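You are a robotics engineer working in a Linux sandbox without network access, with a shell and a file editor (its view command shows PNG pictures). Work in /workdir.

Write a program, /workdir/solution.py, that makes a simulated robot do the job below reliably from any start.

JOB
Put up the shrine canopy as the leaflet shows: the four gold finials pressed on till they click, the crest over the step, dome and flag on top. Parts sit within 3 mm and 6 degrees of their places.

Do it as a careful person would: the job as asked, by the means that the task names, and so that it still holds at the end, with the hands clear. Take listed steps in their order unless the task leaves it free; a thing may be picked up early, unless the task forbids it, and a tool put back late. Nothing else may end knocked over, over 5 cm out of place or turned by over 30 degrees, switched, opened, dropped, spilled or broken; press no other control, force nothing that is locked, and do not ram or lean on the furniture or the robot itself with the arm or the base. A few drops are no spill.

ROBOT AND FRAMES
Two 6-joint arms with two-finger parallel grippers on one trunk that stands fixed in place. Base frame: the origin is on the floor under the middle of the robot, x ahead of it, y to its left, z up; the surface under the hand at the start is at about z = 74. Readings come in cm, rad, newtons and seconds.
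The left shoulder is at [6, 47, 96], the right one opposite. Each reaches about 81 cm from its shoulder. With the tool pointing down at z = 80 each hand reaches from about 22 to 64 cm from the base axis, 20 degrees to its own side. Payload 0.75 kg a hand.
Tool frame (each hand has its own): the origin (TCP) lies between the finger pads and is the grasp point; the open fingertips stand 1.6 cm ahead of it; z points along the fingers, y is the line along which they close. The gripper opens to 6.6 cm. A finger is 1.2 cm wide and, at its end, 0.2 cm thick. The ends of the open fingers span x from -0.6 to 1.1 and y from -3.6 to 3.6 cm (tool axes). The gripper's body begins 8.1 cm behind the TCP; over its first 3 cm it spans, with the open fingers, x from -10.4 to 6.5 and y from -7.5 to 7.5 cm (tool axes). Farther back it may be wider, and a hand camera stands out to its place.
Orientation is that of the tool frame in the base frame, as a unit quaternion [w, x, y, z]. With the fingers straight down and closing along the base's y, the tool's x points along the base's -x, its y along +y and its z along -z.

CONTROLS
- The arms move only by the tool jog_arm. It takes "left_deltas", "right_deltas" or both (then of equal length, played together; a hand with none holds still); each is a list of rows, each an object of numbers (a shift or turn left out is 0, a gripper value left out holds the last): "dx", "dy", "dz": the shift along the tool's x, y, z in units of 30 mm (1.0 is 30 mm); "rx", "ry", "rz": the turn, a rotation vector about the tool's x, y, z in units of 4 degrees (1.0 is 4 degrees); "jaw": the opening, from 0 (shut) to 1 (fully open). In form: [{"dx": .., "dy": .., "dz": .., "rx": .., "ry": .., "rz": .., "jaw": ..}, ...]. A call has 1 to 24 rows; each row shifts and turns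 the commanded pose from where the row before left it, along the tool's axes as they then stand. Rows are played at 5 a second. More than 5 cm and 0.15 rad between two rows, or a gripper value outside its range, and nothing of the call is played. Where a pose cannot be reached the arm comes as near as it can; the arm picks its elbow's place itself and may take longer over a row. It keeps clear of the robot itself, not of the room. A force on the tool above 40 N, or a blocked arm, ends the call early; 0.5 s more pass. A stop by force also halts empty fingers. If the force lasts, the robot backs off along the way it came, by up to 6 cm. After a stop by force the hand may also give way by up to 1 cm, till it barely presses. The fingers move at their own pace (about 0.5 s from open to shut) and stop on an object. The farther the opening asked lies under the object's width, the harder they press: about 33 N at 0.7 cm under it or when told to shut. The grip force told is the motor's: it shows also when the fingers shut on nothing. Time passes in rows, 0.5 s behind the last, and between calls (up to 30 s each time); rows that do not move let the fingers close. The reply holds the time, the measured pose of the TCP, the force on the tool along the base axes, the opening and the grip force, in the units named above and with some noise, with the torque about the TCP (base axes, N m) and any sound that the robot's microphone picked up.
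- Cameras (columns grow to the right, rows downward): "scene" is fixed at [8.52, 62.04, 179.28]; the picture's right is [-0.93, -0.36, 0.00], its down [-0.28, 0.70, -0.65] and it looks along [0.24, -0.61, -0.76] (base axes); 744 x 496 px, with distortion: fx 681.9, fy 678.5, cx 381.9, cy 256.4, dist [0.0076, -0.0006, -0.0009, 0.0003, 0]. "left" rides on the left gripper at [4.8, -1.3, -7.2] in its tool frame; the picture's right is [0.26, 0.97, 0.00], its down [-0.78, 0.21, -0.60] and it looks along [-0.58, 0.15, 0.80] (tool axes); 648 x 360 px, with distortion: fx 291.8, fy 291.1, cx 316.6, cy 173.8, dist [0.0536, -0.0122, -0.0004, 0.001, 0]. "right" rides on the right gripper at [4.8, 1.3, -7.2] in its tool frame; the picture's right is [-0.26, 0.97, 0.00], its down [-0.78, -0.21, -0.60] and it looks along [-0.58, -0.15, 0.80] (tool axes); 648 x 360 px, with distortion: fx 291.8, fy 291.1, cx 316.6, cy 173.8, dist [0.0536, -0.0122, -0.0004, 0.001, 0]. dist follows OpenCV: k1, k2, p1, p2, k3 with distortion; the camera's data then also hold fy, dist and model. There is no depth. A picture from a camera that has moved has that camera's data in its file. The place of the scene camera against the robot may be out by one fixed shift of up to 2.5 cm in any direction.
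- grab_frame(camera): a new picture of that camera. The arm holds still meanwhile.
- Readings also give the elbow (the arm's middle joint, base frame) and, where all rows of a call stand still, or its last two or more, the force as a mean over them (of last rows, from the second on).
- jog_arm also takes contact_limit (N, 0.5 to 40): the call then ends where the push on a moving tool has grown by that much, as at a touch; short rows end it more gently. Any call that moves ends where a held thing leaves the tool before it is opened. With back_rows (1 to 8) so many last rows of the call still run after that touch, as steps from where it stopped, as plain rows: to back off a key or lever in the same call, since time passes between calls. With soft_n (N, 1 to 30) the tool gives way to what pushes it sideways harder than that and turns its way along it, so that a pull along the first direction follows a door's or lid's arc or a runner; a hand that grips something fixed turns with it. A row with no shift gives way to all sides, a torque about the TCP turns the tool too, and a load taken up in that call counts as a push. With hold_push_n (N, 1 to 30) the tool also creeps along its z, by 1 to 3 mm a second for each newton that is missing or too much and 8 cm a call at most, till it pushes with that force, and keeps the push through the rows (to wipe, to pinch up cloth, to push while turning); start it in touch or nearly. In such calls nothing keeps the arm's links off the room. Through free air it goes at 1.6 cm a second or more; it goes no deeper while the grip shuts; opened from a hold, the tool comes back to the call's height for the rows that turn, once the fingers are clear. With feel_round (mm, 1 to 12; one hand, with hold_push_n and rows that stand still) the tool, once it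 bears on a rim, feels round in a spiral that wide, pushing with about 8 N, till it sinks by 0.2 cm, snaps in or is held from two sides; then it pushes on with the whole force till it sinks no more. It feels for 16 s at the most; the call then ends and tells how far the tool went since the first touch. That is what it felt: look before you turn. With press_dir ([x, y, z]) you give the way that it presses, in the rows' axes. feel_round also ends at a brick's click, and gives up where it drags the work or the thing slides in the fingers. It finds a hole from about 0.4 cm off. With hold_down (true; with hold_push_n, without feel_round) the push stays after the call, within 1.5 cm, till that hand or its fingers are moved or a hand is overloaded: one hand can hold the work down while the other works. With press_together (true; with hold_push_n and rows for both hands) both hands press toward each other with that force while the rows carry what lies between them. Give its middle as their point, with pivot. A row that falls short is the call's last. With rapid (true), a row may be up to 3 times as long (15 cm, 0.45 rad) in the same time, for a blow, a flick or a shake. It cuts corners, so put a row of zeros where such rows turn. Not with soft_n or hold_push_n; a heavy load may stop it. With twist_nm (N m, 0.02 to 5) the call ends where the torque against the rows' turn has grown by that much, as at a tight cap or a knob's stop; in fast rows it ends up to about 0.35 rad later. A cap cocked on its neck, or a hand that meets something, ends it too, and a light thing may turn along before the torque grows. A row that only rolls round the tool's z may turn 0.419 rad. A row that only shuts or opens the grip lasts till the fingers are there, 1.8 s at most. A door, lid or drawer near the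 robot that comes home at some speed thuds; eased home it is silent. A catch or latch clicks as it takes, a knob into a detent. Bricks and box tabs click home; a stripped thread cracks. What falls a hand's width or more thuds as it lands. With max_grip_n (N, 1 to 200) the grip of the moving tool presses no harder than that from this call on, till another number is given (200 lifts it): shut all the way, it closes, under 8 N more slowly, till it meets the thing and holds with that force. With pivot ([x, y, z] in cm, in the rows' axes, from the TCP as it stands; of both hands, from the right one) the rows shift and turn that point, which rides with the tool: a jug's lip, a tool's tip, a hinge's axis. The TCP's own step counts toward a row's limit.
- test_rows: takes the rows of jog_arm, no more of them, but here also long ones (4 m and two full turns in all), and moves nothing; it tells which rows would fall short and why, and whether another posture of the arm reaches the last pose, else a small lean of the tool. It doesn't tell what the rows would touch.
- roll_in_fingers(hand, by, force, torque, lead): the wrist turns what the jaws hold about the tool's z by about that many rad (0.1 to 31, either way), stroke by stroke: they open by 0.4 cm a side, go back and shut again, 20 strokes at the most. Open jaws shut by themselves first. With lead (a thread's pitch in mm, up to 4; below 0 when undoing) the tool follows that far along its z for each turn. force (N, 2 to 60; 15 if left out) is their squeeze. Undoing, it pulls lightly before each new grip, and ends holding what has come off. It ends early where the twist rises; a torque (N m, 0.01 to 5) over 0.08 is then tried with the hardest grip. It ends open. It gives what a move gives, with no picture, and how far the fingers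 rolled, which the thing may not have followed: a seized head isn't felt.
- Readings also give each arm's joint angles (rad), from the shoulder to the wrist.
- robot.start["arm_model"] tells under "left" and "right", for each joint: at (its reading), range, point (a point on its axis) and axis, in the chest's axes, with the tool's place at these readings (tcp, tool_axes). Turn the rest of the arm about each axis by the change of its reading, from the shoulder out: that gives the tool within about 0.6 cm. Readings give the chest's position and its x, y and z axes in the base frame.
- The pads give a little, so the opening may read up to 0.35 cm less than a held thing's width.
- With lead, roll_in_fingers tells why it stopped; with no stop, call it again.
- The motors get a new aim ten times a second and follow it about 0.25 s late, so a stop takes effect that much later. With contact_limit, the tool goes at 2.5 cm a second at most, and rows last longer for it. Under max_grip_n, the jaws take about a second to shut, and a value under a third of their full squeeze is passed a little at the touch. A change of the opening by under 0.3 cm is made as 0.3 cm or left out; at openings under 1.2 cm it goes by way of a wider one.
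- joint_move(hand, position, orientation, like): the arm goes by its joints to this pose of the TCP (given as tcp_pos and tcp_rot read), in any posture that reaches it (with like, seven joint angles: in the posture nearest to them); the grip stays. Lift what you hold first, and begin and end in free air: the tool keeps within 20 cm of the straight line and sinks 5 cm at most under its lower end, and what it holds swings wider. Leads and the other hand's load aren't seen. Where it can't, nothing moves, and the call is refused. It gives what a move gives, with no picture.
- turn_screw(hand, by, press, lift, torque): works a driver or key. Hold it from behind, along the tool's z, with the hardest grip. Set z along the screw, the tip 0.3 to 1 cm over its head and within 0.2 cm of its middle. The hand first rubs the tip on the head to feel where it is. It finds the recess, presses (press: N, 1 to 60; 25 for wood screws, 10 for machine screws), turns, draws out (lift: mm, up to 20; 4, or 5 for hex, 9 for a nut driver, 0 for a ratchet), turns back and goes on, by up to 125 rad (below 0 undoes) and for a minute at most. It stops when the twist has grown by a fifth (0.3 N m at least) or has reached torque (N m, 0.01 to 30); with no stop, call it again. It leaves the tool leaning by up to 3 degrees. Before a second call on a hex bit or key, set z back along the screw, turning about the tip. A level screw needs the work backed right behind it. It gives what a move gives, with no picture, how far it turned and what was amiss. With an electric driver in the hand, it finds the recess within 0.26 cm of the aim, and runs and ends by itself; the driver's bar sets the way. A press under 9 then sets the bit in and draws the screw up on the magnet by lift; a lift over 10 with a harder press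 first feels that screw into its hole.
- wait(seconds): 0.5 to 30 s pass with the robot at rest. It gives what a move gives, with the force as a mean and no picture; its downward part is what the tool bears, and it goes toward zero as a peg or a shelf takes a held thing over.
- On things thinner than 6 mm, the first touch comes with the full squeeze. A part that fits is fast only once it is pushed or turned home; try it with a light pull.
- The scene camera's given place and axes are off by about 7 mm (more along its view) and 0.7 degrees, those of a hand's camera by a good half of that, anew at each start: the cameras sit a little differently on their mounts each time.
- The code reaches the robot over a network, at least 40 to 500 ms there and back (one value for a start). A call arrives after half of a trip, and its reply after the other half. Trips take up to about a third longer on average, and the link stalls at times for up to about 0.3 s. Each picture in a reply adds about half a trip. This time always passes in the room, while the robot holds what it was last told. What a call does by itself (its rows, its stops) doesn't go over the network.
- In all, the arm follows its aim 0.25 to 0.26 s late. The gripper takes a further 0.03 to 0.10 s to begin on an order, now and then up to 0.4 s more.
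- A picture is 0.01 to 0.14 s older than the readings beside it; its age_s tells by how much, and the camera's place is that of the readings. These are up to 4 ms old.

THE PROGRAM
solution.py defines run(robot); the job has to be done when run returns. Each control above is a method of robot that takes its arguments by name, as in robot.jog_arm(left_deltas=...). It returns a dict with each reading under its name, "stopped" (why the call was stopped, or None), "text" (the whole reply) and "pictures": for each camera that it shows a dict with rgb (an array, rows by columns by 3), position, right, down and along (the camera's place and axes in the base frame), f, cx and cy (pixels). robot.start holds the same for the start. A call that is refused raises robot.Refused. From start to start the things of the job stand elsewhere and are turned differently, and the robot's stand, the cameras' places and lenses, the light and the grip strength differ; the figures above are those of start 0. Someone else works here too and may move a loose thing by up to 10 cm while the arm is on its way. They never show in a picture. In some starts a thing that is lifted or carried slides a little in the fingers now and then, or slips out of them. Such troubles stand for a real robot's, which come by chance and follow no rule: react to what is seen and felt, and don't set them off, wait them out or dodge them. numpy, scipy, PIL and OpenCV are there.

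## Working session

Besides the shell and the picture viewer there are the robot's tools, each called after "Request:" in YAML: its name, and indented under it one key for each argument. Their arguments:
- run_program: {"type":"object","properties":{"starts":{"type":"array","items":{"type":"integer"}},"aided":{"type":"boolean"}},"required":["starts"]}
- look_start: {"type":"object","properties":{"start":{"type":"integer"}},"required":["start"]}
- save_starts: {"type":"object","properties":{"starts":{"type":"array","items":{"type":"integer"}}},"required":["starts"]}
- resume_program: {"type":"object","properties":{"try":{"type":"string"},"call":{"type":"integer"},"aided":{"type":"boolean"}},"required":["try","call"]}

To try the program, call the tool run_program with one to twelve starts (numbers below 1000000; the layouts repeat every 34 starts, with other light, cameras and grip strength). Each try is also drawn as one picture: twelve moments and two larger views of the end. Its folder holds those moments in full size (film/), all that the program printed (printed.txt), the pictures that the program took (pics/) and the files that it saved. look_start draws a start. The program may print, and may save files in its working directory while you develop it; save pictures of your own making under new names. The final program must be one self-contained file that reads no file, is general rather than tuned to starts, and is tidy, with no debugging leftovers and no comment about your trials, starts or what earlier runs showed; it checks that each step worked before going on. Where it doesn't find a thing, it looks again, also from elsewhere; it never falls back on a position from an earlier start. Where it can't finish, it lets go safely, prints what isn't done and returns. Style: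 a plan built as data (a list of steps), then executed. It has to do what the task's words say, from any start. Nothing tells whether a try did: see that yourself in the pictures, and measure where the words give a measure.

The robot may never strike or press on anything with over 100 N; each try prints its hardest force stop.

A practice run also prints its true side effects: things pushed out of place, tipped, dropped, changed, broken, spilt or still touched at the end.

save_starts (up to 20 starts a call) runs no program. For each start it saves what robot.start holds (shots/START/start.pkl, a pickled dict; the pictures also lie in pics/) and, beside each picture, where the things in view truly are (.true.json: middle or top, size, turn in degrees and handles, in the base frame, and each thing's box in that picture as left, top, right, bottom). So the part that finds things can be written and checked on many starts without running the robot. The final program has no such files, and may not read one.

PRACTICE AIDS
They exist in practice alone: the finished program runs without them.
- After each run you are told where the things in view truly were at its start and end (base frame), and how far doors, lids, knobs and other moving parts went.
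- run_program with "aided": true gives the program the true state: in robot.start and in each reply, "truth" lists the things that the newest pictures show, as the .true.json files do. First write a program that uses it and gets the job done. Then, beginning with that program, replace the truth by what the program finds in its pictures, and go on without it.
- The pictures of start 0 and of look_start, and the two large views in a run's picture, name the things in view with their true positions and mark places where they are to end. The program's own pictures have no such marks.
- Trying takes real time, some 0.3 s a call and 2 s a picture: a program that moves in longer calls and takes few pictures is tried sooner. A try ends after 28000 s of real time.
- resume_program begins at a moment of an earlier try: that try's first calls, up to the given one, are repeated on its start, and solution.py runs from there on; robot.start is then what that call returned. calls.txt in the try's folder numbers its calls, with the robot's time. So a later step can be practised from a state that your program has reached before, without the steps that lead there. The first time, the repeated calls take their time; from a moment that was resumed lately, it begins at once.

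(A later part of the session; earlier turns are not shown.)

View /workdir/tmp/m0.png

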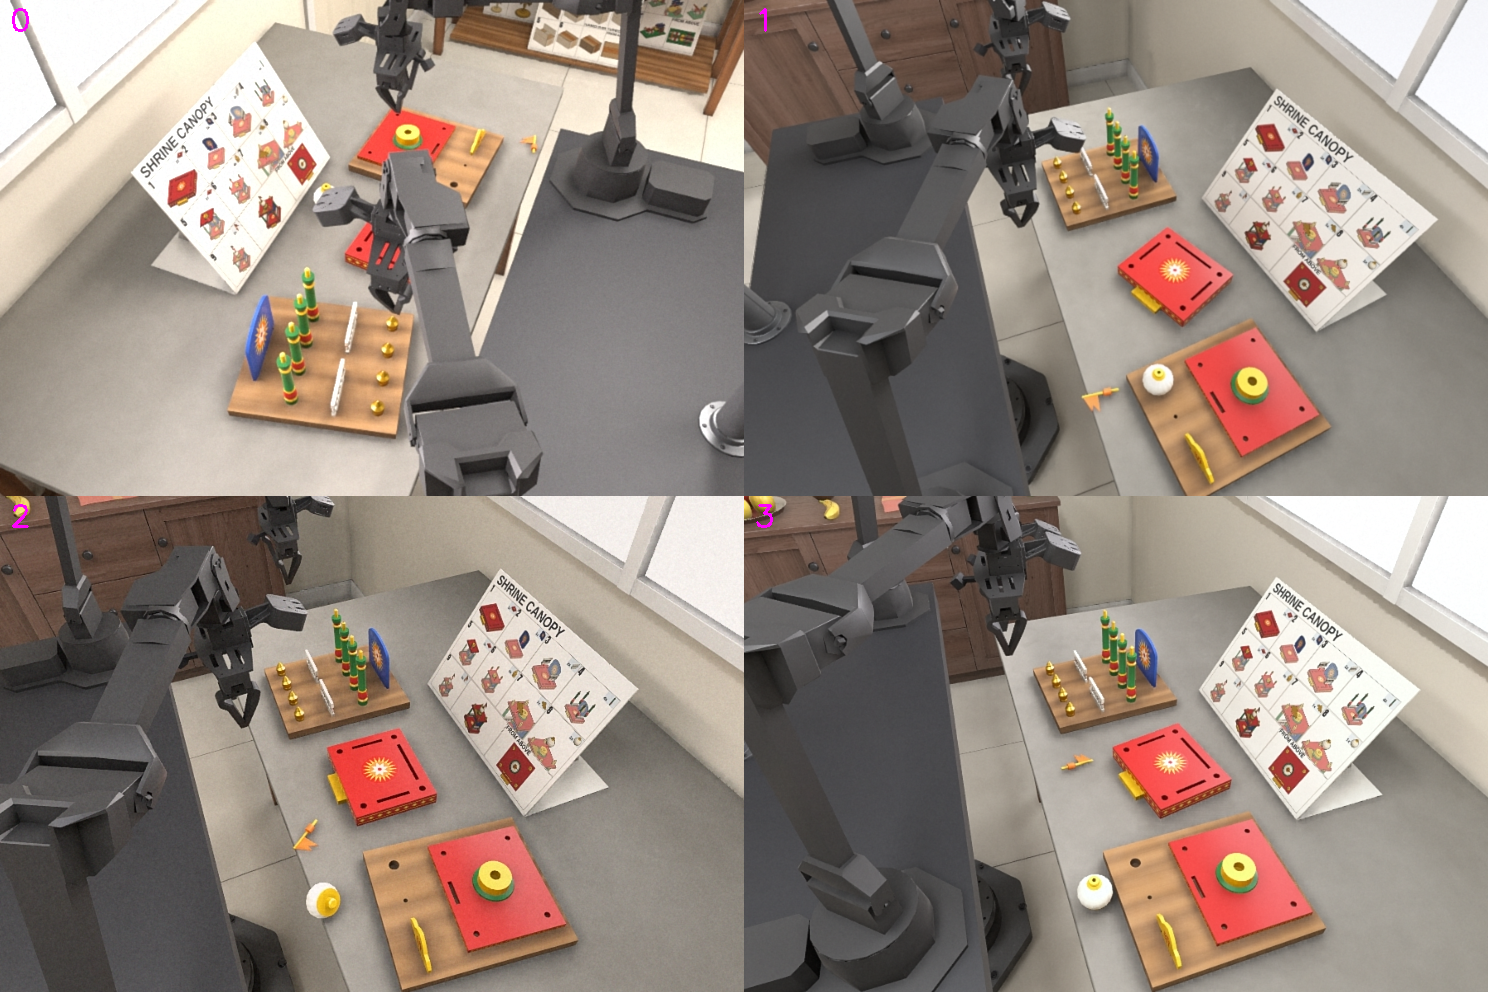

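View /workdir/tmp/m1.png

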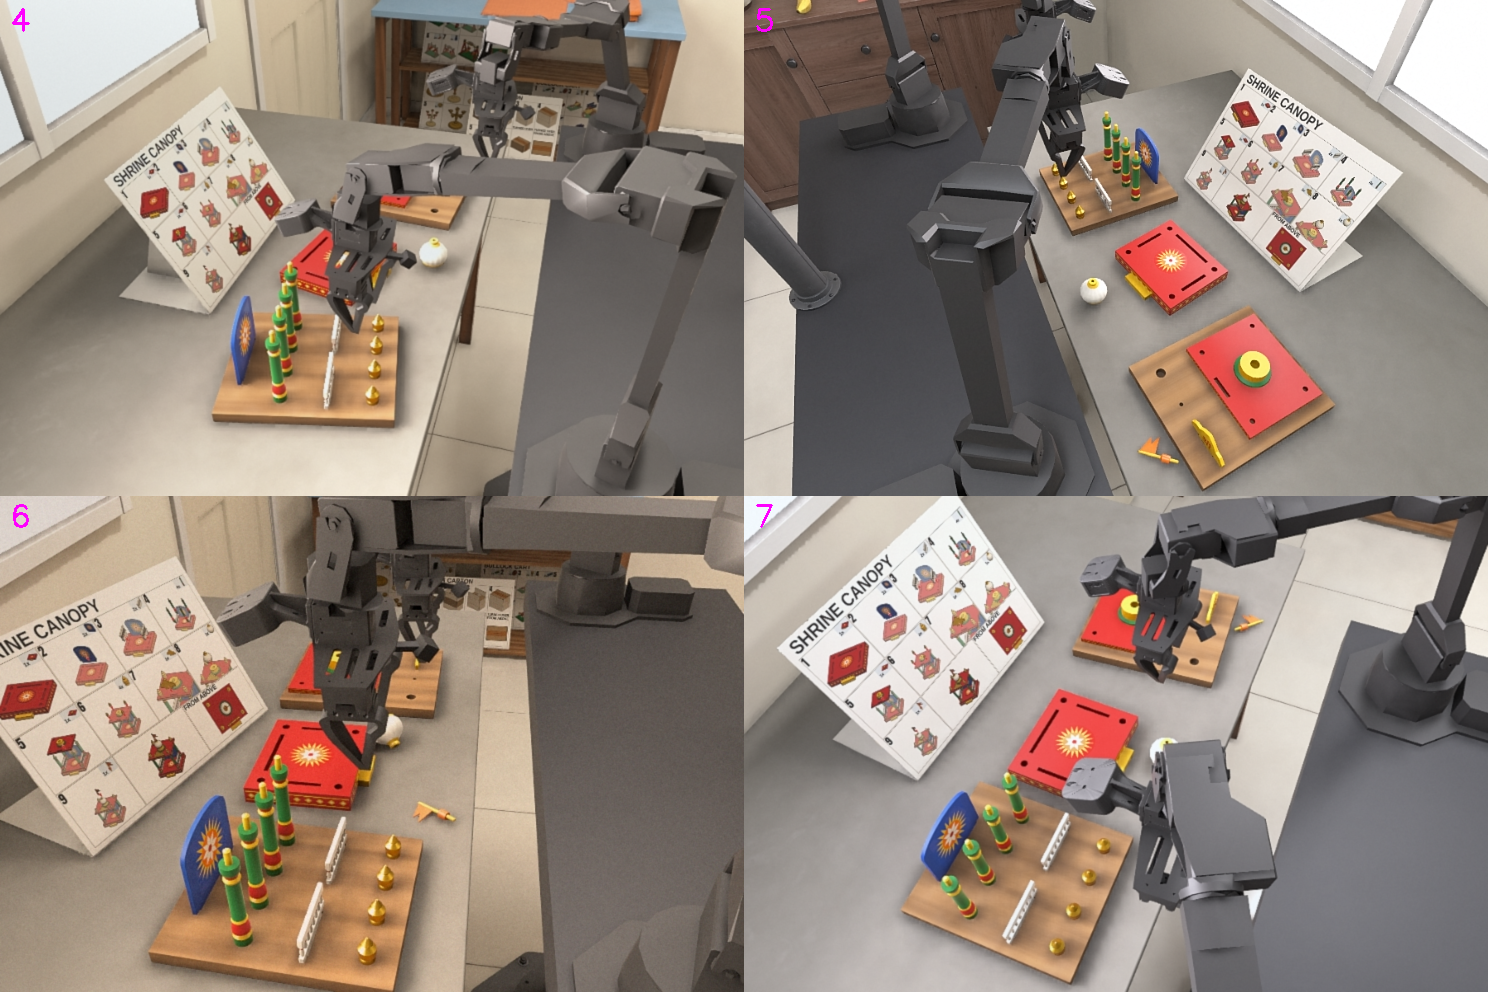

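```bash
cd /workdir; python3 - <<'E'
import json,glob,pickle,numpy as np
for s in range(34):
    t=json.load(open(f'/workdir/shots/{s}/pics/000_scene.true.json'))['things']
    d=pickle.load(open(f'shots/{s}/start.pkl','rb'))
    g=lambda n:[x for x in t if x['name']==n]
    f=lambda n:(lambda x:f"{x['centre']} y{x['yaw']:.0f} t{x['tilt']}")(g(n)[0]) if g(n) else 'NONE'
    print(s,len(t),'pl',f('canopy plinth'),'| bs',f('back screen'),'| roof',f('canopy roof'),'| dome',f('dome'),'| flag',f('saffron flag'),'| cam',d['pictures']['scene']['position'],d['pictures']['scene']['f'], d['arm_model']['left']['point'][1], d['chest position'])
E
cat > tmp/mont2.py <<'E'
import pickle,sys,numpy as np,cv2
from PIL import Image
def load(s): return pickle.load(open(f'shots/{s}/start.pkl','rb'))
for k,r in enumerate([range(8,20),range(20,32)]):
    ims=[]
    for s in r:
        im=cv2.resize(load(s)['pictures']['scene']['rgb'],None,fx=.62,fy=.62,interpolation=cv2.INTER_AREA)
        cv2.putText(im,str(s),(10,30),0,1,(255,0,255),2)
        ims.append(im)
    Image.fromarray(np.vstack([np.hstack(ims[i:i+3]) for i in range(0,12,3)])).save(f'tmp/n{k}.png')
E
python3 tmp/mont2.py
```

```text
0 16 pl [39.4, -24.2, 75.4] y-95 t0 | bs [53.4, 9.9, 80.7] y-77 t0 | roof [49.4, -51.6, 77.7] y-94 t0 | dome [58.7, -28.1, 77.1] y-80 t0 | flag [24.1, -63.6, 74.4] y11 t96 | cam [  8.52  62.04 179.28] 681.9 [6.0, 47.0, 0.0] [0.01, 0.02, 96.02]
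1 16 pl [55.8, -10.7, 75.4] y-65 t0 | bs [63.1, 22.7, 80.7] y-89 t0 | roof [58.9, -38.8, 77.7] y-84 t0 | dome [43.7, -32.3, 77.9] y-84 t0 | flag [33.1, -31.3, 74.5] y-99 t98 | cam [ 26.29 -63.56 160.62] 471.5 [6.0, 47.0, 0.0] [-0.01, 0.01, 96.02]
2 16 pl [50.5, -2.8, 75.4] y-93 t0 | bs [63.4, 25.8, 80.7] y-93 t0 | roof [58.4, -33.2, 77.7] y-98 t0 | dome [31.9, -24.7, 76.5] y-171 t123 | flag [34.3, -11.2, 74.4] y-55 t96 | cam [ 26.22 -66.45 154.78] 527.6 [6.0, 47.0, 0.0] [-0.0, 0.01, 95.99]
3 16 pl [56.3, -21.6, 75.4] y-80 t0 | bs [63.2, 9.8, 80.7] y-87 t0 | roof [57.6, -49.0, 77.7] y-90 t0 | dome [35.0, -44.7, 77.1] y-135 t0 | flag [39.7, -12.7, 74.4] y99 t96 | cam [ 25.14 -86.6  148.52] 508.7 [6.0, 47.0, 0.0] [0.01, -0.0, 96.0]
4 16 pl [55.7, -0.9, 75.4] y-102 t0 | bs [62.8, 29.6, 80.7] y-77 t0 | roof [55.9, -33.6, 77.7] y-95 t0 | dome [38.8, -7.0, 77.1] y-20 t0 | flag [71.5, -16.0, 74.4] y82 t96 | cam [ 19.47 100.33 156.73] 681.9 [6.0, 47.0, 0.0] [-0.0, 0.01, 96.01]
5 16 pl [46.1, -14.8, 75.4] y-76 t0 | bs [54.8, 15.6, 80.7] y-88 t0 | roof [49.2, -43.6, 77.7] y-84 t0 | dome [28.8, -15.7, 77.1] y20 t0 | flag [28.2, -49.0, 74.4] y50 t96 | cam [ 13.43 -69.84 157.91] 477.0 [6.0, 47.0, 0.0] [-0.01, 0.0, 96.01]
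6 16 pl [51.2, 2.8, 75.4] y-90 t0 | bs [58.1, 29.9, 80.7] y-92 t0 | roof [53.1, -26.5, 77.7] y-90 t0 | dome [41.2, -6.3, 76.5] y-100 t122 | flag [32.3, 12.2, 74.4] y55 t96 | cam [ 29.18  85.76 138.13] 665.7 [6.0, 47.0, 0.0] [-0.0, 0.01, 96.0]
7 16 pl [54.5, -20.3, 75.4] y-91 t0 | bs [63.8, 4.6, 80.7] y-89 t0 | roof [57.7, -53.0, 77.7] y-85 t0 | dome [39.8, -24.3, 77.1] y150 t0 | flag [36.8, -61.8, 74.4] y-40 t96 | cam [ 24.52  27.69 163.7 ] 604.3 [6.0, 47.0, 0.0] [0.0, 0.01, 96.0]
8 16 pl [56.0, -8.6, 75.4] y-88 t0 | bs [62.7, 17.7, 80.7] y-96 t0 | roof [55.8, -37.9, 77.7] y-93 t0 | dome [35.7, -7.8, 77.1] y-102 t0 | flag [39.6, -19.6, 74.4] y109 t96 | cam [ 19.84  67.59 186.74] 681.9 [6.0, 47.0, 0.0] [-0.01, -0.02, 96.01]
9 16 pl [48.9, -11.8, 75.4] y-99 t0 | bs [59.6, 20.6, 80.7] y-87 t0 | roof [53.9, -39.1, 77.7] y-97 t0 | dome [32.1, -17.4, 77.1] y-125 t0 | flag [34.6, -4.1, 74.4] y10 t96 | cam [ 40.   -83.18 143.85] 512.8 [6.0, 47.0, 0.0] [0.01, 0.0, 96.01]
10 16 pl [57.5, 1.5, 75.4] y-102 t0 | bs [68.5, 32.3, 80.7] y-87 t0 | roof [62.0, -26.5, 77.7] y-90 t0 | dome [43.1, -49.2, 77.1] y-109 t0 | flag [42.6, 0.5, 74.4] y-22 t96 | cam [-11.2   59.37 177.06] 681.9 [6.0, 47.0, 0.0] [0.01, 0.01, 96.0]
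11 16 pl [49.7, -5.8, 75.4] y-68 t0 | bs [59.1, 23.9, 80.7] y-100 t0 | roof [53.7, -33.1, 77.7] y-94 t0 | dome [32.3, -11.1, 77.1] y174 t0 | flag [28.0, -24.7, 74.4] y92 t96 | cam [-23.9   98.97 206.79] 681.9 [6.0, 47.0, 0.0] [-0.0, -0.01, 95.97]
12 16 pl [57.5, -18.3, 75.4] y-103 t0 | bs [67.8, 7.9, 80.7] y-99 t0 | roof [63.4, -47.1, 77.7] y-88 t0 | dome [40.4, -25.4, 77.1] y162 t0 | flag [38.6, -52.7, 74.4] y32 t96 | cam [ 26.02  45.88 153.74] 592.6 [6.0, 47.0, 0.0] [-0.01, 0.0, 96.01]
13 16 pl [51.1, -11.3, 75.4] y-91 t0 | bs [59.0, 13.1, 80.7] y-101 t0 | roof [53.2, -43.5, 77.7] y-98 t0 | dome [39.8, -33.6, 77.9] y-98 t0 | flag [33.9, -14.2, 74.4] y-155 t96 | cam [-34.03  43.53 168.5 ] 681.9 [6.0, 47.0, 0.0] [-0.01, 0.01, 96.0]
14 16 pl [50.7, -20.5, 75.4] y-89 t0 | bs [59.2, 14.2, 80.7] y-81 t0 | roof [53.7, -49.9, 77.7] y-99 t0 | dome [33.0, -23.2, 77.1] y-84 t0 | flag [27.4, -62.3, 74.5] y-88 t101 | cam [ -9.2   55.25 181.49] 681.9 [6.0, 47.0, 0.0] [0.01, -0.0, 96.02]
15 16 pl [54.8, -5.0, 75.4] y-87 t0 | bs [63.2, 23.9, 80.7] y-82 t0 | roof [58.7, -37.9, 77.7] y-95 t0 | dome [57.8, -19.6, 77.1] y-180 t0 | flag [38.7, -18.0, 74.4] y163 t96 | cam [ 16.58 -71.87 147.77] 530.3 [6.0, 47.0, 0.0] [0.01, 0.0, 96.0]
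16 16 pl [50.0, -3.1, 75.4] y-88 t0 | bs [58.8, 26.2, 80.7] y-90 t0 | roof [49.7, -31.5, 77.7] y-80 t0 | dome [32.5, -5.9, 77.1] y-28 t0 | flag [31.6, -17.3, 74.4] y-41 t96 | cam [ 12.17  -9.25 178.86] 612.9 [6.0, 47.0, 0.0] [0.0, -0.0, 96.0]
17 16 pl [45.2, -19.8, 75.4] y-102 t0 | bs [54.0, 5.5, 80.7] y-95 t0 | roof [47.0, -51.5, 77.7] y-90 t0 | dome [28.6, -17.0, 77.1] y-17 t0 | flag [31.1, -71.8, 74.4] y155 t96 | cam [ -85.64 -114.12  178.94] 681.9 [6.0, 47.0, 0.0] [-0.0, -0.01, 95.99]
18 16 pl [43.3, 2.9, 75.4] y-87 t0 | bs [53.4, 32.9, 80.7] y-87 t0 | roof [50.1, -27.0, 77.7] y-87 t0 | dome [33.7, -11.9, 77.1] y-87 t0 | flag [56.1, -9.7, 74.4] y81 t96 | cam [-73.88 -88.97 179.98] 681.9 [6.0, 47.0, 0.0] [0.0, -0.01, 96.0]
19 16 pl [44.4, -11.8, 75.4] y-98 t0 | bs [54.1, 15.9, 80.7] y-93 t0 | roof [44.7, -45.1, 77.7] y-93 t0 | dome [28.8, -23.7, 77.1] y27 t0 | flag [51.9, -28.2, 74.4] y-98 t96 | cam [ 12.7    9.22 180.26] 457.8 [6.0, 47.0, 0.0] [-0.0, 0.0, 96.01]
20 16 pl [49.3, -10.4, 75.4] y-76 t0 | bs [63.8, 19.7, 80.7] y-91 t0 | roof [58.6, -39.1, 77.7] y-89 t0 | dome [34.6, -29.5, 77.1] y48 t0 | flag [65.2, -16.5, 74.4] y-165 t96 | cam [ 27.79 -86.45 137.24] 546.3 [6.0, 47.0, 0.0] [0.01, 0.01, 96.02]
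21 16 pl [46.2, -2.0, 75.4] y-96 t0 | bs [58.1, 26.3, 80.7] y-90 t0 | roof [50.6, -34.3, 77.7] y-95 t0 | dome [41.3, -18.0, 77.1] y-8 t0 | flag [62.2, -11.9, 74.4] y25 t96 | cam [-24.03 -81.97 226.11] 681.9 [6.0, 47.0, 0.0] [0.01, 0.0, 96.01]
22 16 pl [51.3, -0.2, 75.4] y-84 t0 | bs [59.7, 32.9, 80.7] y-86 t0 | roof [52.9, -26.6, 77.7] y-97 t0 | dome [43.8, -50.7, 77.1] y-155 t0 | flag [32.2, -26.9, 74.4] y-49 t96 | cam [ 14.5  -78.72 148.79] 489.8 [6.0, 47.0, 0.0] [0.0, -0.0, 96.0]
23 16 pl [50.0, -31.4, 75.4] y-78 t0 | bs [59.3, 0.9, 80.7] y-88 t0 | roof [51.4, -57.0, 77.7] y-89 t0 | dome [33.0, -31.6, 77.1] y11 t0 | flag [30.2, -40.7, 74.4] y-165 t96 | cam [  -7.43 -121.21  161.17] 681.9 [6.0, 47.0, 0.0] [0.01, 0.0, 96.0]
24 16 pl [51.0, -12.0, 75.4] y-61 t0 | bs [58.3, 15.7, 80.7] y-92 t0 | roof [53.3, -43.9, 77.7] y-78 t0 | dome [33.0, -16.1, 77.1] y128 t0 | flag [31.3, -52.3, 74.4] y-69 t96 | cam [  6.35  68.32 185.1 ] 681.9 [6.0, 47.0, 0.0] [0.01, 0.02, 96.0]
25 16 pl [50.4, -18.8, 75.4] y-121 t0 | bs [58.4, 9.8, 80.7] y-91 t0 | roof [52.7, -49.5, 77.7] y-93 t0 | dome [32.8, -31.0, 77.1] y-169 t0 | flag NONE | cam [ 23.05 -22.57 181.93] 546.4 [6.0, 47.0, 0.0] [0.0, 0.0, 96.01]
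26 16 pl [48.0, -10.3, 75.4] y-104 t0 | bs [58.9, 17.2, 80.7] y-104 t0 | roof [53.9, -36.7, 77.7] y-86 t0 | dome [29.3, -28.5, 77.1] y81 t0 | flag [34.4, -43.8, 75.5] y5 t95 | cam [  6.66  68.75 186.46] 681.9 [6.0, 47.0, 0.0] [0.01, 0.0, 96.0]
27 16 pl [49.9, -25.6, 75.4] y-91 t0 | bs [58.7, 0.2, 80.7] y-96 t0 | roof [51.5, -54.4, 77.7] y-69 t0 | dome [35.1, -29.2, 77.1] y110 t0 | flag [32.9, -57.9, 78.1] y77 t2 | cam [ -3.71 -86.49 148.55] 657.9 [6.0, 47.0, 0.0] [0.01, 0.0, 96.0]
28 16 pl [46.1, -6.7, 75.4] y-84 t0 | bs [54.3, 20.4, 80.7] y-92 t0 | roof [48.9, -40.8, 77.7] y-100 t0 | dome [42.4, -21.4, 77.1] y179 t0 | flag [36.7, -13.9, 74.4] y-2 t96 | cam [  0.72  76.56 179.64] 681.9 [6.0, 47.0, 0.0] [0.01, 0.01, 95.99]
29 16 pl [55.6, -4.0, 75.4] y-76 t0 | bs [68.0, 25.5, 80.7] y-90 t0 | roof [64.5, -30.8, 77.7] y-84 t0 | dome [39.8, -34.9, 77.1] y-122 t0 | flag [54.6, -49.0, 74.4] y27 t96 | cam [ 14.19 -72.73 149.78] 527.6 [6.0, 47.0, 0.0] [-0.02, -0.0, 95.99]
30 16 pl [49.6, 2.0, 75.4] y-96 t0 | bs [58.7, 34.7, 80.7] y-78 t0 | roof [52.0, -26.5, 77.7] y-90 t0 | dome [42.2, -45.9, 77.1] y-162 t0 | flag [29.4, -36.9, 74.4] y-152 t96 | cam [ -79.02 -138.06  223.18] 681.9 [6.0, 47.0, 0.0] [0.01, 0.01, 95.99]
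31 16 pl [47.5, -14.9, 75.4] y-87 t0 | bs [58.8, 19.0, 80.7] y-83 t0 | roof [54.0, -42.6, 77.7] y-97 t0 | dome [30.8, -22.6, 77.1] y126 t0 | flag [27.1, -42.0, 74.4] y101 t96 | cam [  10.11 -107.54  171.51] 681.9 [6.0, 47.0, 0.0] [-0.01, 0.02, 95.99]
32 16 pl [55.6, -11.7, 75.4] y-98 t0 | bs [63.5, 17.7, 80.7] y-82 t0 | roof [53.7, -45.7, 77.7] y-95 t0 | dome [37.0, -8.0, 77.1] y162 t0 | flag [56.0, -26.3, 74.4] y-105 t96 | cam [ 12.89 -84.41 138.68] 550.6 [6.0, 47.0, 0.0] [-0.0, 0.0, 96.0]
33 16 pl [51.1, -0.6, 75.4] y-84 t0 | bs [58.6, 25.0, 80.7] y-93 t0 | roof [52.0, -31.5, 77.7] y-90 t0 | dome [33.7, -11.2, 76.5] y158 t122 | flag [36.7, -53.9, 74.4] y30 t96 | cam [ 23.7  103.85 158.39] 681.9 [6.0, 47.0, 0.0] [0.02, 0.0, 96.02]
```

View /workdir/tmp/n0.png

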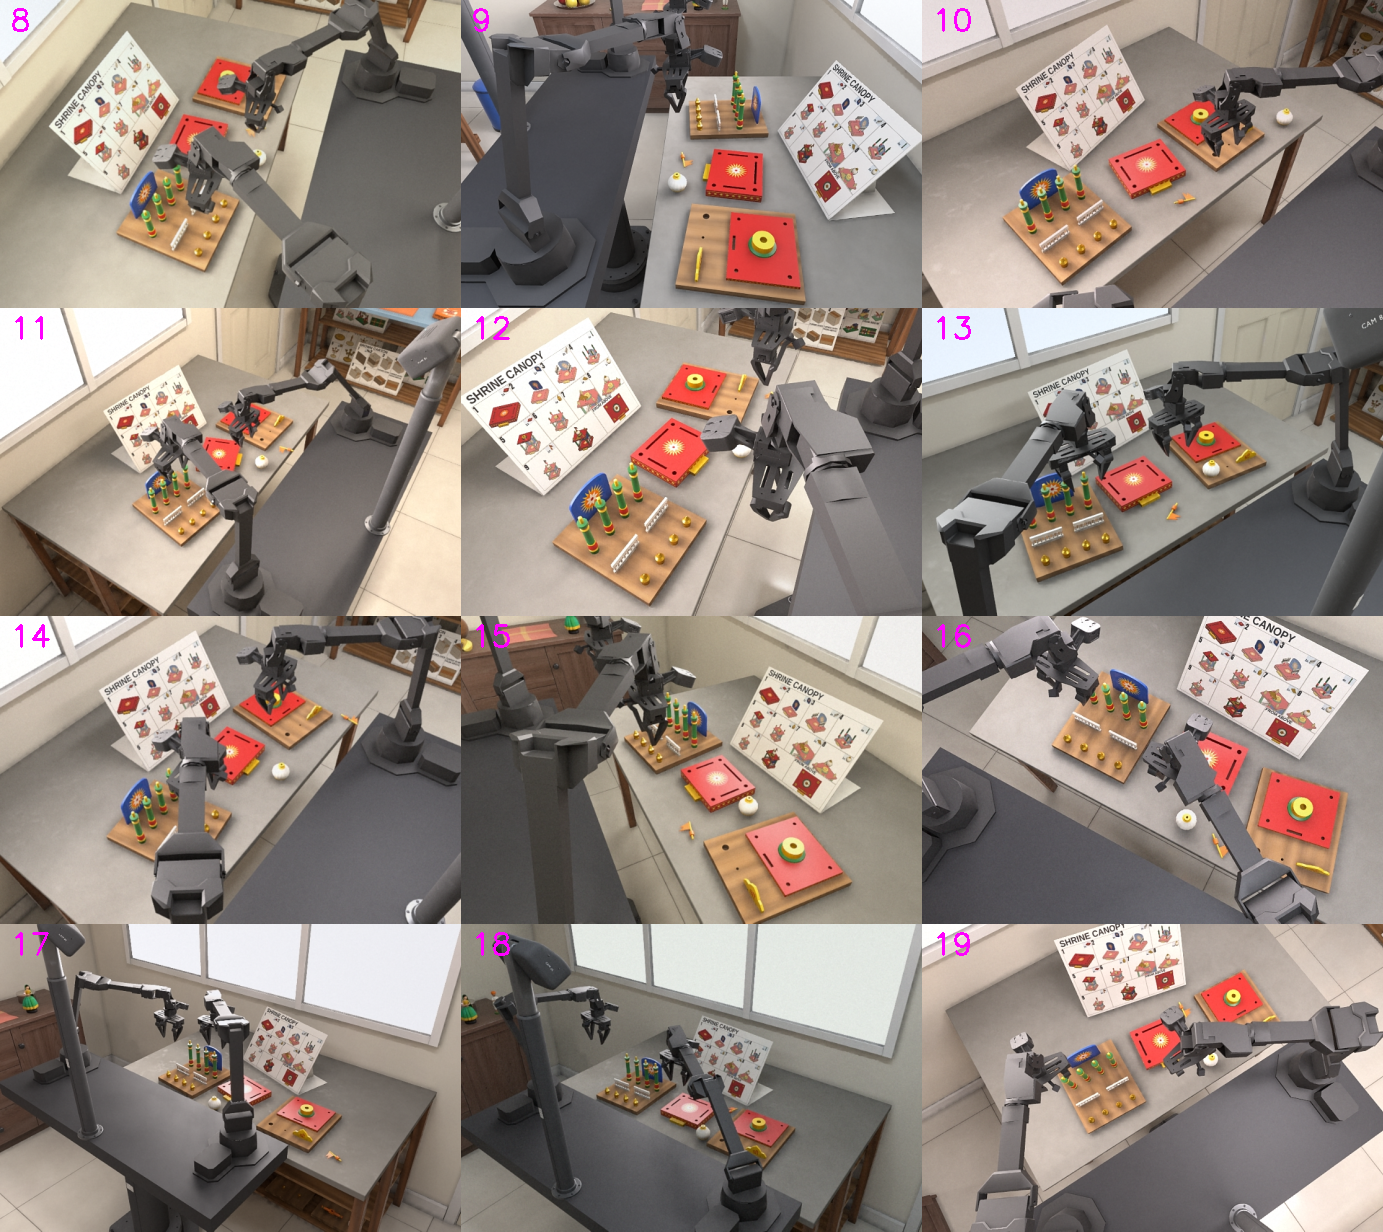

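View /workdir/tmp/n1.png

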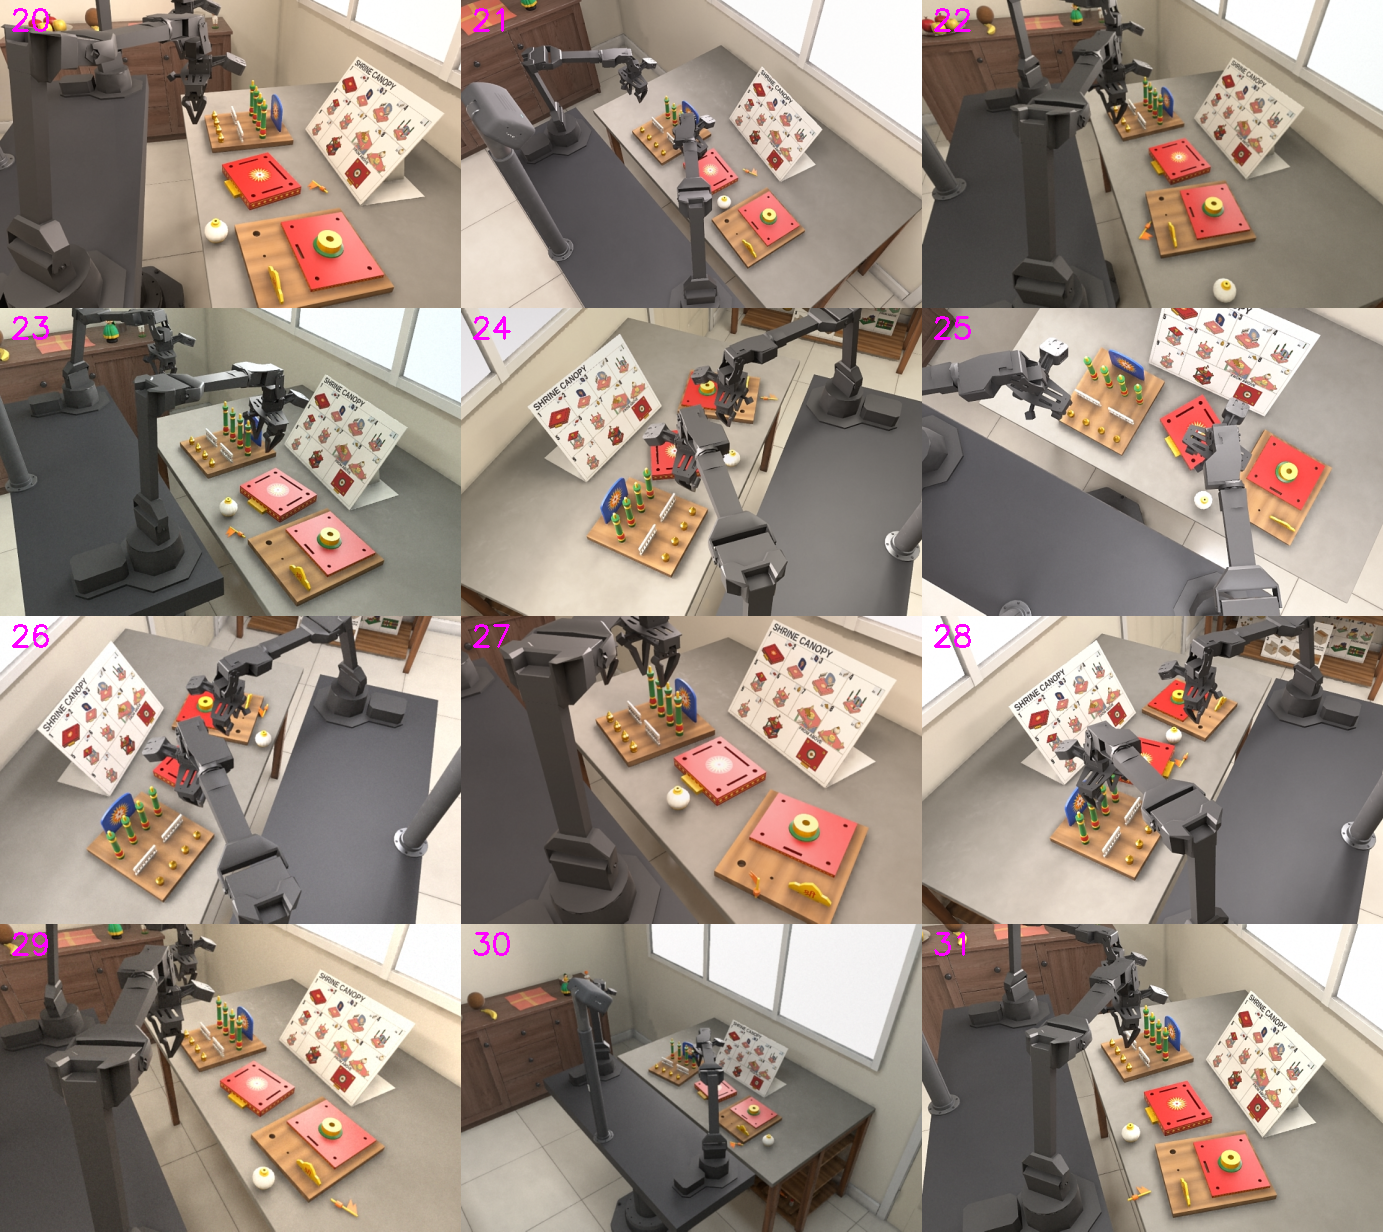

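```bash
cd /workdir; mkdir -p dev; cat > dev/explore_base.py <<'E'
import numpy as np, pickle, time
from scipy.spatial.transform import Rotation as Rot
def quatR(q): return Rot.from_quat([q[1],q[2],q[3],q[0]]).as_matrix()
def Rz(a): return Rot.from_rotvec([0,0,a]).as_matrix()
def Ry(a): return Rot.from_rotvec([0,a,0]).as_matrix()
DOWN=np.diag([-1.,1,-1])
def toolR(az,tilt,roll=0):
    return Rz(np.radians(az))@Ry(-np.radians(tilt))@DOWN@Rz(np.radians(roll))
class X:
    def __init__(s,robot):
        s.r=robot; s.last=robot.start; s.log=[('start',{},robot.start)]
    def call(s,name,**k):
        t=time.time()
        rep=getattr(s.r,name)(**k)
        s.log.append((name,k,rep))
        if 'left_tcp_pos' in rep: s.last=rep
        return rep
    def pose(s,h): return np.array(s.last[h+'_tcp_pos'],float),quatR(s.last[h+'_tcp_rot'])
    def rows(s,p0,R0,p1,R1,step=2.0,ang=0.1):
        rv=Rot.from_matrix(R0.T@R1).as_rotvec()
        n=int(max(1,np.ceil(np.linalg.norm(p1-p0)/step),np.ceil(np.linalg.norm(rv)/ang)))
        out=[];R=R0
        for i in range(n):
            d=R.T@(p1-p0)/n/3; w=np.degrees(rv/n)/4
            out.append(dict(dx=float(d[0]),dy=float(d[1]),dz=float(d[2]),rx=float(w[0]),ry=float(w[1]),rz=float(w[2])))
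            R=R@Rot.from_rotvec(rv/n).as_matrix()
        return out
    def move(s,h,p,R,step=2.0,**k):
        p0,R0=s.pose(h)
        rows=s.rows(p0,R0,np.array(p,float),R,step)
        for i in range(0,len(rows),24):
            rep=s.call('jog_arm',**{h+'_deltas':rows[i:i+24]},**k)
            if rep['stopped']: print('STOP',rep['stopped']); break
        p1,R1=s.pose(h)
        print(h,'move err',np.round(p1-p,2),np.round(np.degrees(Rot.from_matrix(R1@R.T).as_rotvec()),1),rep[h+'_contact_force'])
        return rep
    def jaw(s,h,v,**k): return s.call('jog_arm',**{h+'_deltas':[{'jaw':v}]},**k)
    def grab(s,c): return s.call('grab_frame',camera=c)
    def save(s): pickle.dump(s.log,open('log.pkl','wb'))
E
cat dev/explore_base.py > solution.py; cat >> solution.py <<'E'
def run(robot):
    x=X(robot)
    print([m for m in dir(robot) if not m.startswith('_')])
    rep=x.move('right',[45,-25,104],toolR(0,0))
    print(rep.keys()); print(rep['text']); print(rep['pictures'].keys())
    rep=x.grab('right'); print(rep.keys()); print(rep['text'])
    for i in range(3):
        rep=x.call('jog_arm',right_deltas=[{}]); print(rep['right_tcp_pos'],rep['right_tcp_rot'],rep['clock'])
    for i in range(8):
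        rep=x.call('jog_arm',right_deltas=[{'dx':1/30}]); print(rep['right_tcp_pos'],rep['right_tcp_rot'],rep['clock'])
    for i in range(10):
        rep=x.call('jog_arm',right_deltas=[{'dx':-1/30}]); print(rep['right_tcp_pos'],rep['right_tcp_rot'],rep['clock'])
    print(x.call('test_rows',right_deltas=[{'dx':-15}])['text'])
    x.move('right',[50,-25,104],toolR(0,25)); x.grab('right')
    x.move('right',[56,-22,104],toolR(0,25)); x.grab('right')
    x.move('right',[56,-30,104],toolR(0,25)); x.grab('right')
    x.grab('scene')
    x.save()
E
```

```text
(no output)
```

Request:
run_program:
  starts: [0]
  aided: true

```text
start 0: the program ran to its end; ended at 23 s after 31 calls; force stops 0; side effects: none; picture: runs/004_start0/film.png
truly, at the start (base frame, cm): canopy plinth middle [39.4, -24.2, 75.4], turned -95.0 degrees; pillar middle [44.7, 16.5, 82.4], turned -77.0 degrees; pillar middle [45.9, 11.1, 82.4], turned -77.0 degrees; pillar middle [47.2, 5.6, 82.4], turned -77.0 degrees; pillar middle [48.5, 0.2, 82.4], turned -77.0 degrees; back screen middle [53.4, 9.9, 80.7], turned -77.0 degrees; side railing middle [37.9, 12.5, 77.2], turned -77.0 degrees; side railing middle [40.6, 0.8, 77.2], turned -77.0 degrees; canopy roof middle [49.4, -51.6, 77.7], turned -94.0 degrees; dome middle [58.7, -28.1, 77.1], turned -80.0 degrees; saffron flag middle [24.1, -63.6, 74.4], turned 11.0 degrees; crest middle [34.6, -57.3, 77.6], turned -94.0 degrees; gold finial middle [30.5, 13.2, 77.7], turned -77.0 degrees; gold finial middle [31.8, 7.8, 77.7], turned -77.0 degrees; gold finial middle [33.1, 2.3, 77.7], turned -77.0 degrees; gold finial middle [34.3, -3.1, 77.7], turned -77.0 degrees
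truly, at the end (base frame, cm): canopy plinth middle [39.4, -24.2, 75.4], turned -95.0 degrees; pillar middle [44.7, 16.5, 82.4], turned -77.0 degrees; pillar middle [45.9, 11.1, 82.4], turned -77.0 degrees; pillar middle [47.2, 5.6, 82.4], turned -77.0 degrees; pillar middle [48.5, 0.2, 82.4], turned -77.0 degrees; back screen middle [53.4, 9.9, 80.7], turned -77.0 degrees; side railing middle [37.9, 12.5, 77.2], turned -77.0 degrees; side railing middle [40.6, 0.8, 77.2], turned -77.0 degrees; canopy roof middle [49.4, -51.6, 77.7], turned -94.0 degrees; dome middle [58.7, -28.1, 77.1], turned -80.0 degrees; saffron flag middle [24.1, -63.6, 74.4], turned 11.0 degrees; crest middle [34.6, -57.3, 77.6], turned -94.0 degrees; gold finial middle [30.5, 13.2, 77.7], turned -77.0 degrees; gold finial middle [31.8, 7.8, 77.7], turned -77.0 degrees; gold finial middle [33.1, 2.3, 77.7], turned -77.0 degrees; gold finial middle [34.3, -3.1, 77.7], turned -77.0 degrees
ngles', 'right_elbow', "right joints allow a turn about the tool's z of", 'chest position', 'chest axes', 'truth', 'pictures'])
clock: 1.4
left_tcp_pos: [27.52, 9.08, 106.61]
left_tcp_rot: [-0.004, 0.001, 1.0, 0.006]
left_contact_force: [-4.0, 5.0, -5.0]
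left_moment: [-0.25, -0.17, 0.02]
left_finger_gap: 6.6
left_finger_force: 0.1
left_joint angles: [1.054, 0.283, 0.0, 1.173, 0.0, 1.7, 1.052]
left_elbow: [13.01, 34.81, 123.1]
right_tcp_pos: [44.88, -25.13, 104.24]
right_tcp_rot: [0.001, 0.0, 1.0, 0.003]
right_contact_force: [-12.9, -8.2, -6.1]
right_moment: [0.11, -0.17, 0.02]
right_finger_gap: 6.6
right_finger_force: 0.0
right_joint angles: [0.511, 0.3, 0.0, 1.225, 0.003, 1.613, 0.511]
right_elbow: [18.7, -39.91, 122.9]
right joints allow a turn about the tool's z of: [2.443, -3.491]
chest position: [0.01, 0.02, 96.02]
chest axes: [[1.0, 0.0, 0.0], [0.0, 1.0, 0.0], [0.0, 0.0, 1.0]]
dict_keys([])
dict_keys(['stopped', 'text', 'taken', 'truth', 'pictures'])
taken
[44.91, -25.09, 104.25] [0.001, 0.001, 1.0, 0.003] 2.3
[44.92, -25.08, 104.26] [0.001, 0.001, 1.0, 0.003] 3.1
[44.94, -25.1, 104.31] [0.002, 0.0, 1.0, 0.003] 3.9
[44.92, -25.11, 104.32] [0.001, 0.0, 1.0, 0.003] 4.7
[44.92, -25.1, 104.32] [0.001, 0.0, 1.0, 0.002] 5.5
[44.92, -25.09, 104.31] [0.001, 0.001, 1.0, 0.002] 6.3
[44.78, -25.02, 104.16] [-0.001, 0.001, 1.0, 0.001] 7.0
[44.68, -24.95, 103.81] [-0.004, 0.001, 1.0, 0.0] 7.8
[44.61, -24.96, 103.55] [-0.004, 0.001, 1.0, -0.002] 8.6
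[44.59, -24.96, 103.53] [-0.004, 0.001, 1.0, -0.002] 9.4
[44.46, -24.94, 103.33] [-0.007, 0.001, 1.0, -0.003] 10.2
[44.45, -24.94, 103.33] [-0.007, 0.001, 1.0, -0.004] 11.0
[44.44, -24.94, 103.33] [-0.007, 0.001, 1.0, -0.003] 11.8
[44.45, -24.94, 103.36] [-0.006, 0.001, 1.0, -0.003] 12.6
[44.51, -24.92, 103.57] [-0.004, 0.001, 1.0, -0.002] 13.4
[44.59, -24.91, 103.74] [-0.003, 0.001, 1.0, -0.001] 14.2
[44.68, -24.93, 103.81] [-0.002, 0.001, 1.0, 0.0] 15.0
[44.73, -24.92, 103.93] [0.0, 0.001, 1.0, 0.001] 15.8
[44.77, -24.92, 103.99] [0.0, 0.001, 1.0, 0.001] 16.6
[44.9, -24.93, 104.21] [0.003, 0.001, 1.0, 0.003] 17.4
[44.99, -24.96, 104.25] [0.003, 0.001, 1.0, 0.003] 18.1
right hand would fall short: row 1 (row 1: the arm is stretched; short by 35.4 cm and 0.0 rad; no clear posture reaches the last pose from here)
right move err [ 0.4  -0.01 -1.38] [-1.1  1.8  0.2] [12.9, 6.8, 2.5]
right move err [-0.56 -0.06  1.48] [ 0.8 -1.6 -0.1] [-13.9, -8.5, -6.5]
right move err [ 0.43  0.26 -1.55] [-0.9  1.6 -0.1] [16.4, 7.7, 4.2]
```

```bash
cd /workdir; ls -R runs/004_start0 | head -50; cat runs/004_start0/calls.txt | head -8 | cut -c1-200; head -c 900 runs/004_start0/printed.txt; python3 - <<'E'
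import cv2,glob,numpy as np
fs=sorted(glob.glob('/workdir/runs/004_start0/pics/*right.png'))
print(fs)
ims=[cv2.resize(cv2.imread(f)[::-1,::-1],None,fx=1.3,fy=1.3,interpolation=cv2.INTER_CUBIC) for f in fs[-4:]]
cv2.imwrite('/workdir/tmp/a.png',np.vstack([np.hstack(ims[:2]),np.hstack(ims[2:])]))
E
```

```text
runs/004_start0:
calls.txt
film
film.png
log.pkl
pics
printed.txt
solution.py

runs/004_start0/film:
00_0s.png
01_5s.png
02_5s.png
03_11s.png
04_11s.png
05_17s.png
06_17s.png
07_23s.png
08_23s.png
09_23s.png
10_23s.png
11_23s.png

runs/004_start0/pics:
000_left.json
000_left.png
000_right.json
000_right.png
000_scene.json
000_scene.png
002_right.json
002_right.png
029_right.json
029_right.png
031_right.json
031_right.png
034_right.json
034_right.png
035_scene.json
035_scene.png
1 1.4 s jog_arm
2 1.5 s grab_frame
3 2.3 s jog_arm
4 3.1 s jog_arm
5 3.9 s jog_arm
6 4.7 s jog_arm
7 5.5 s jog_arm
8 6.3 s jog_arm
['Refused', 'start']
right move err [-0.12 -0.13  0.24] [ 0.3 -0.1  0. ] [-12.9, -8.2, -6.1]
dict_keys(['stopped', 'text', 'clock', 'left_tcp_pos', 'left_tcp_rot', 'left_contact_force', 'left_moment', 'left_finger_gap', 'left_finger_force', 'left_joint angles', 'left_elbow', 'right_tcp_pos', 'right_tcp_rot', 'right_contact_force', 'right_moment', 'right_finger_gap', 'right_finger_force', 'right_joint angles', 'right_elbow', "right joints allow a turn about the tool's z of", 'chest position', 'chest axes', 'truth', 'pictures'])
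clock: 1.4
left_tcp_pos: [27.52, 9.08, 106.61]
left_tcp_rot: [-0.004, 0.001, 1.0, 0.006]
left_contact_force: [-4.0, 5.0, -5.0]
left_moment: [-0.25, -0.17, 0.02]
left_finger_gap: 6.6
left_finger_force: 0.1
left_joint angles: [1.054, 0.283, 0.0, 1.173, 0.0, 1.7, 1.052]
left_elbow: [13.01, 34.81, 123.1]
right_tcp_pos: [44.88, -25.13, 104.24]
right_tcp_rot: [0.001, 0.0['/workdir/runs/004_start0/pics/000_right.png', '/workdir/runs/004_start0/pics/002_right.png', '/workdir/runs/004_start0/pics/029_right.png', '/workdir/runs/004_start0/pics/031_right.png', '/workdir/runs/004_start0/pics/034_right.png']
```

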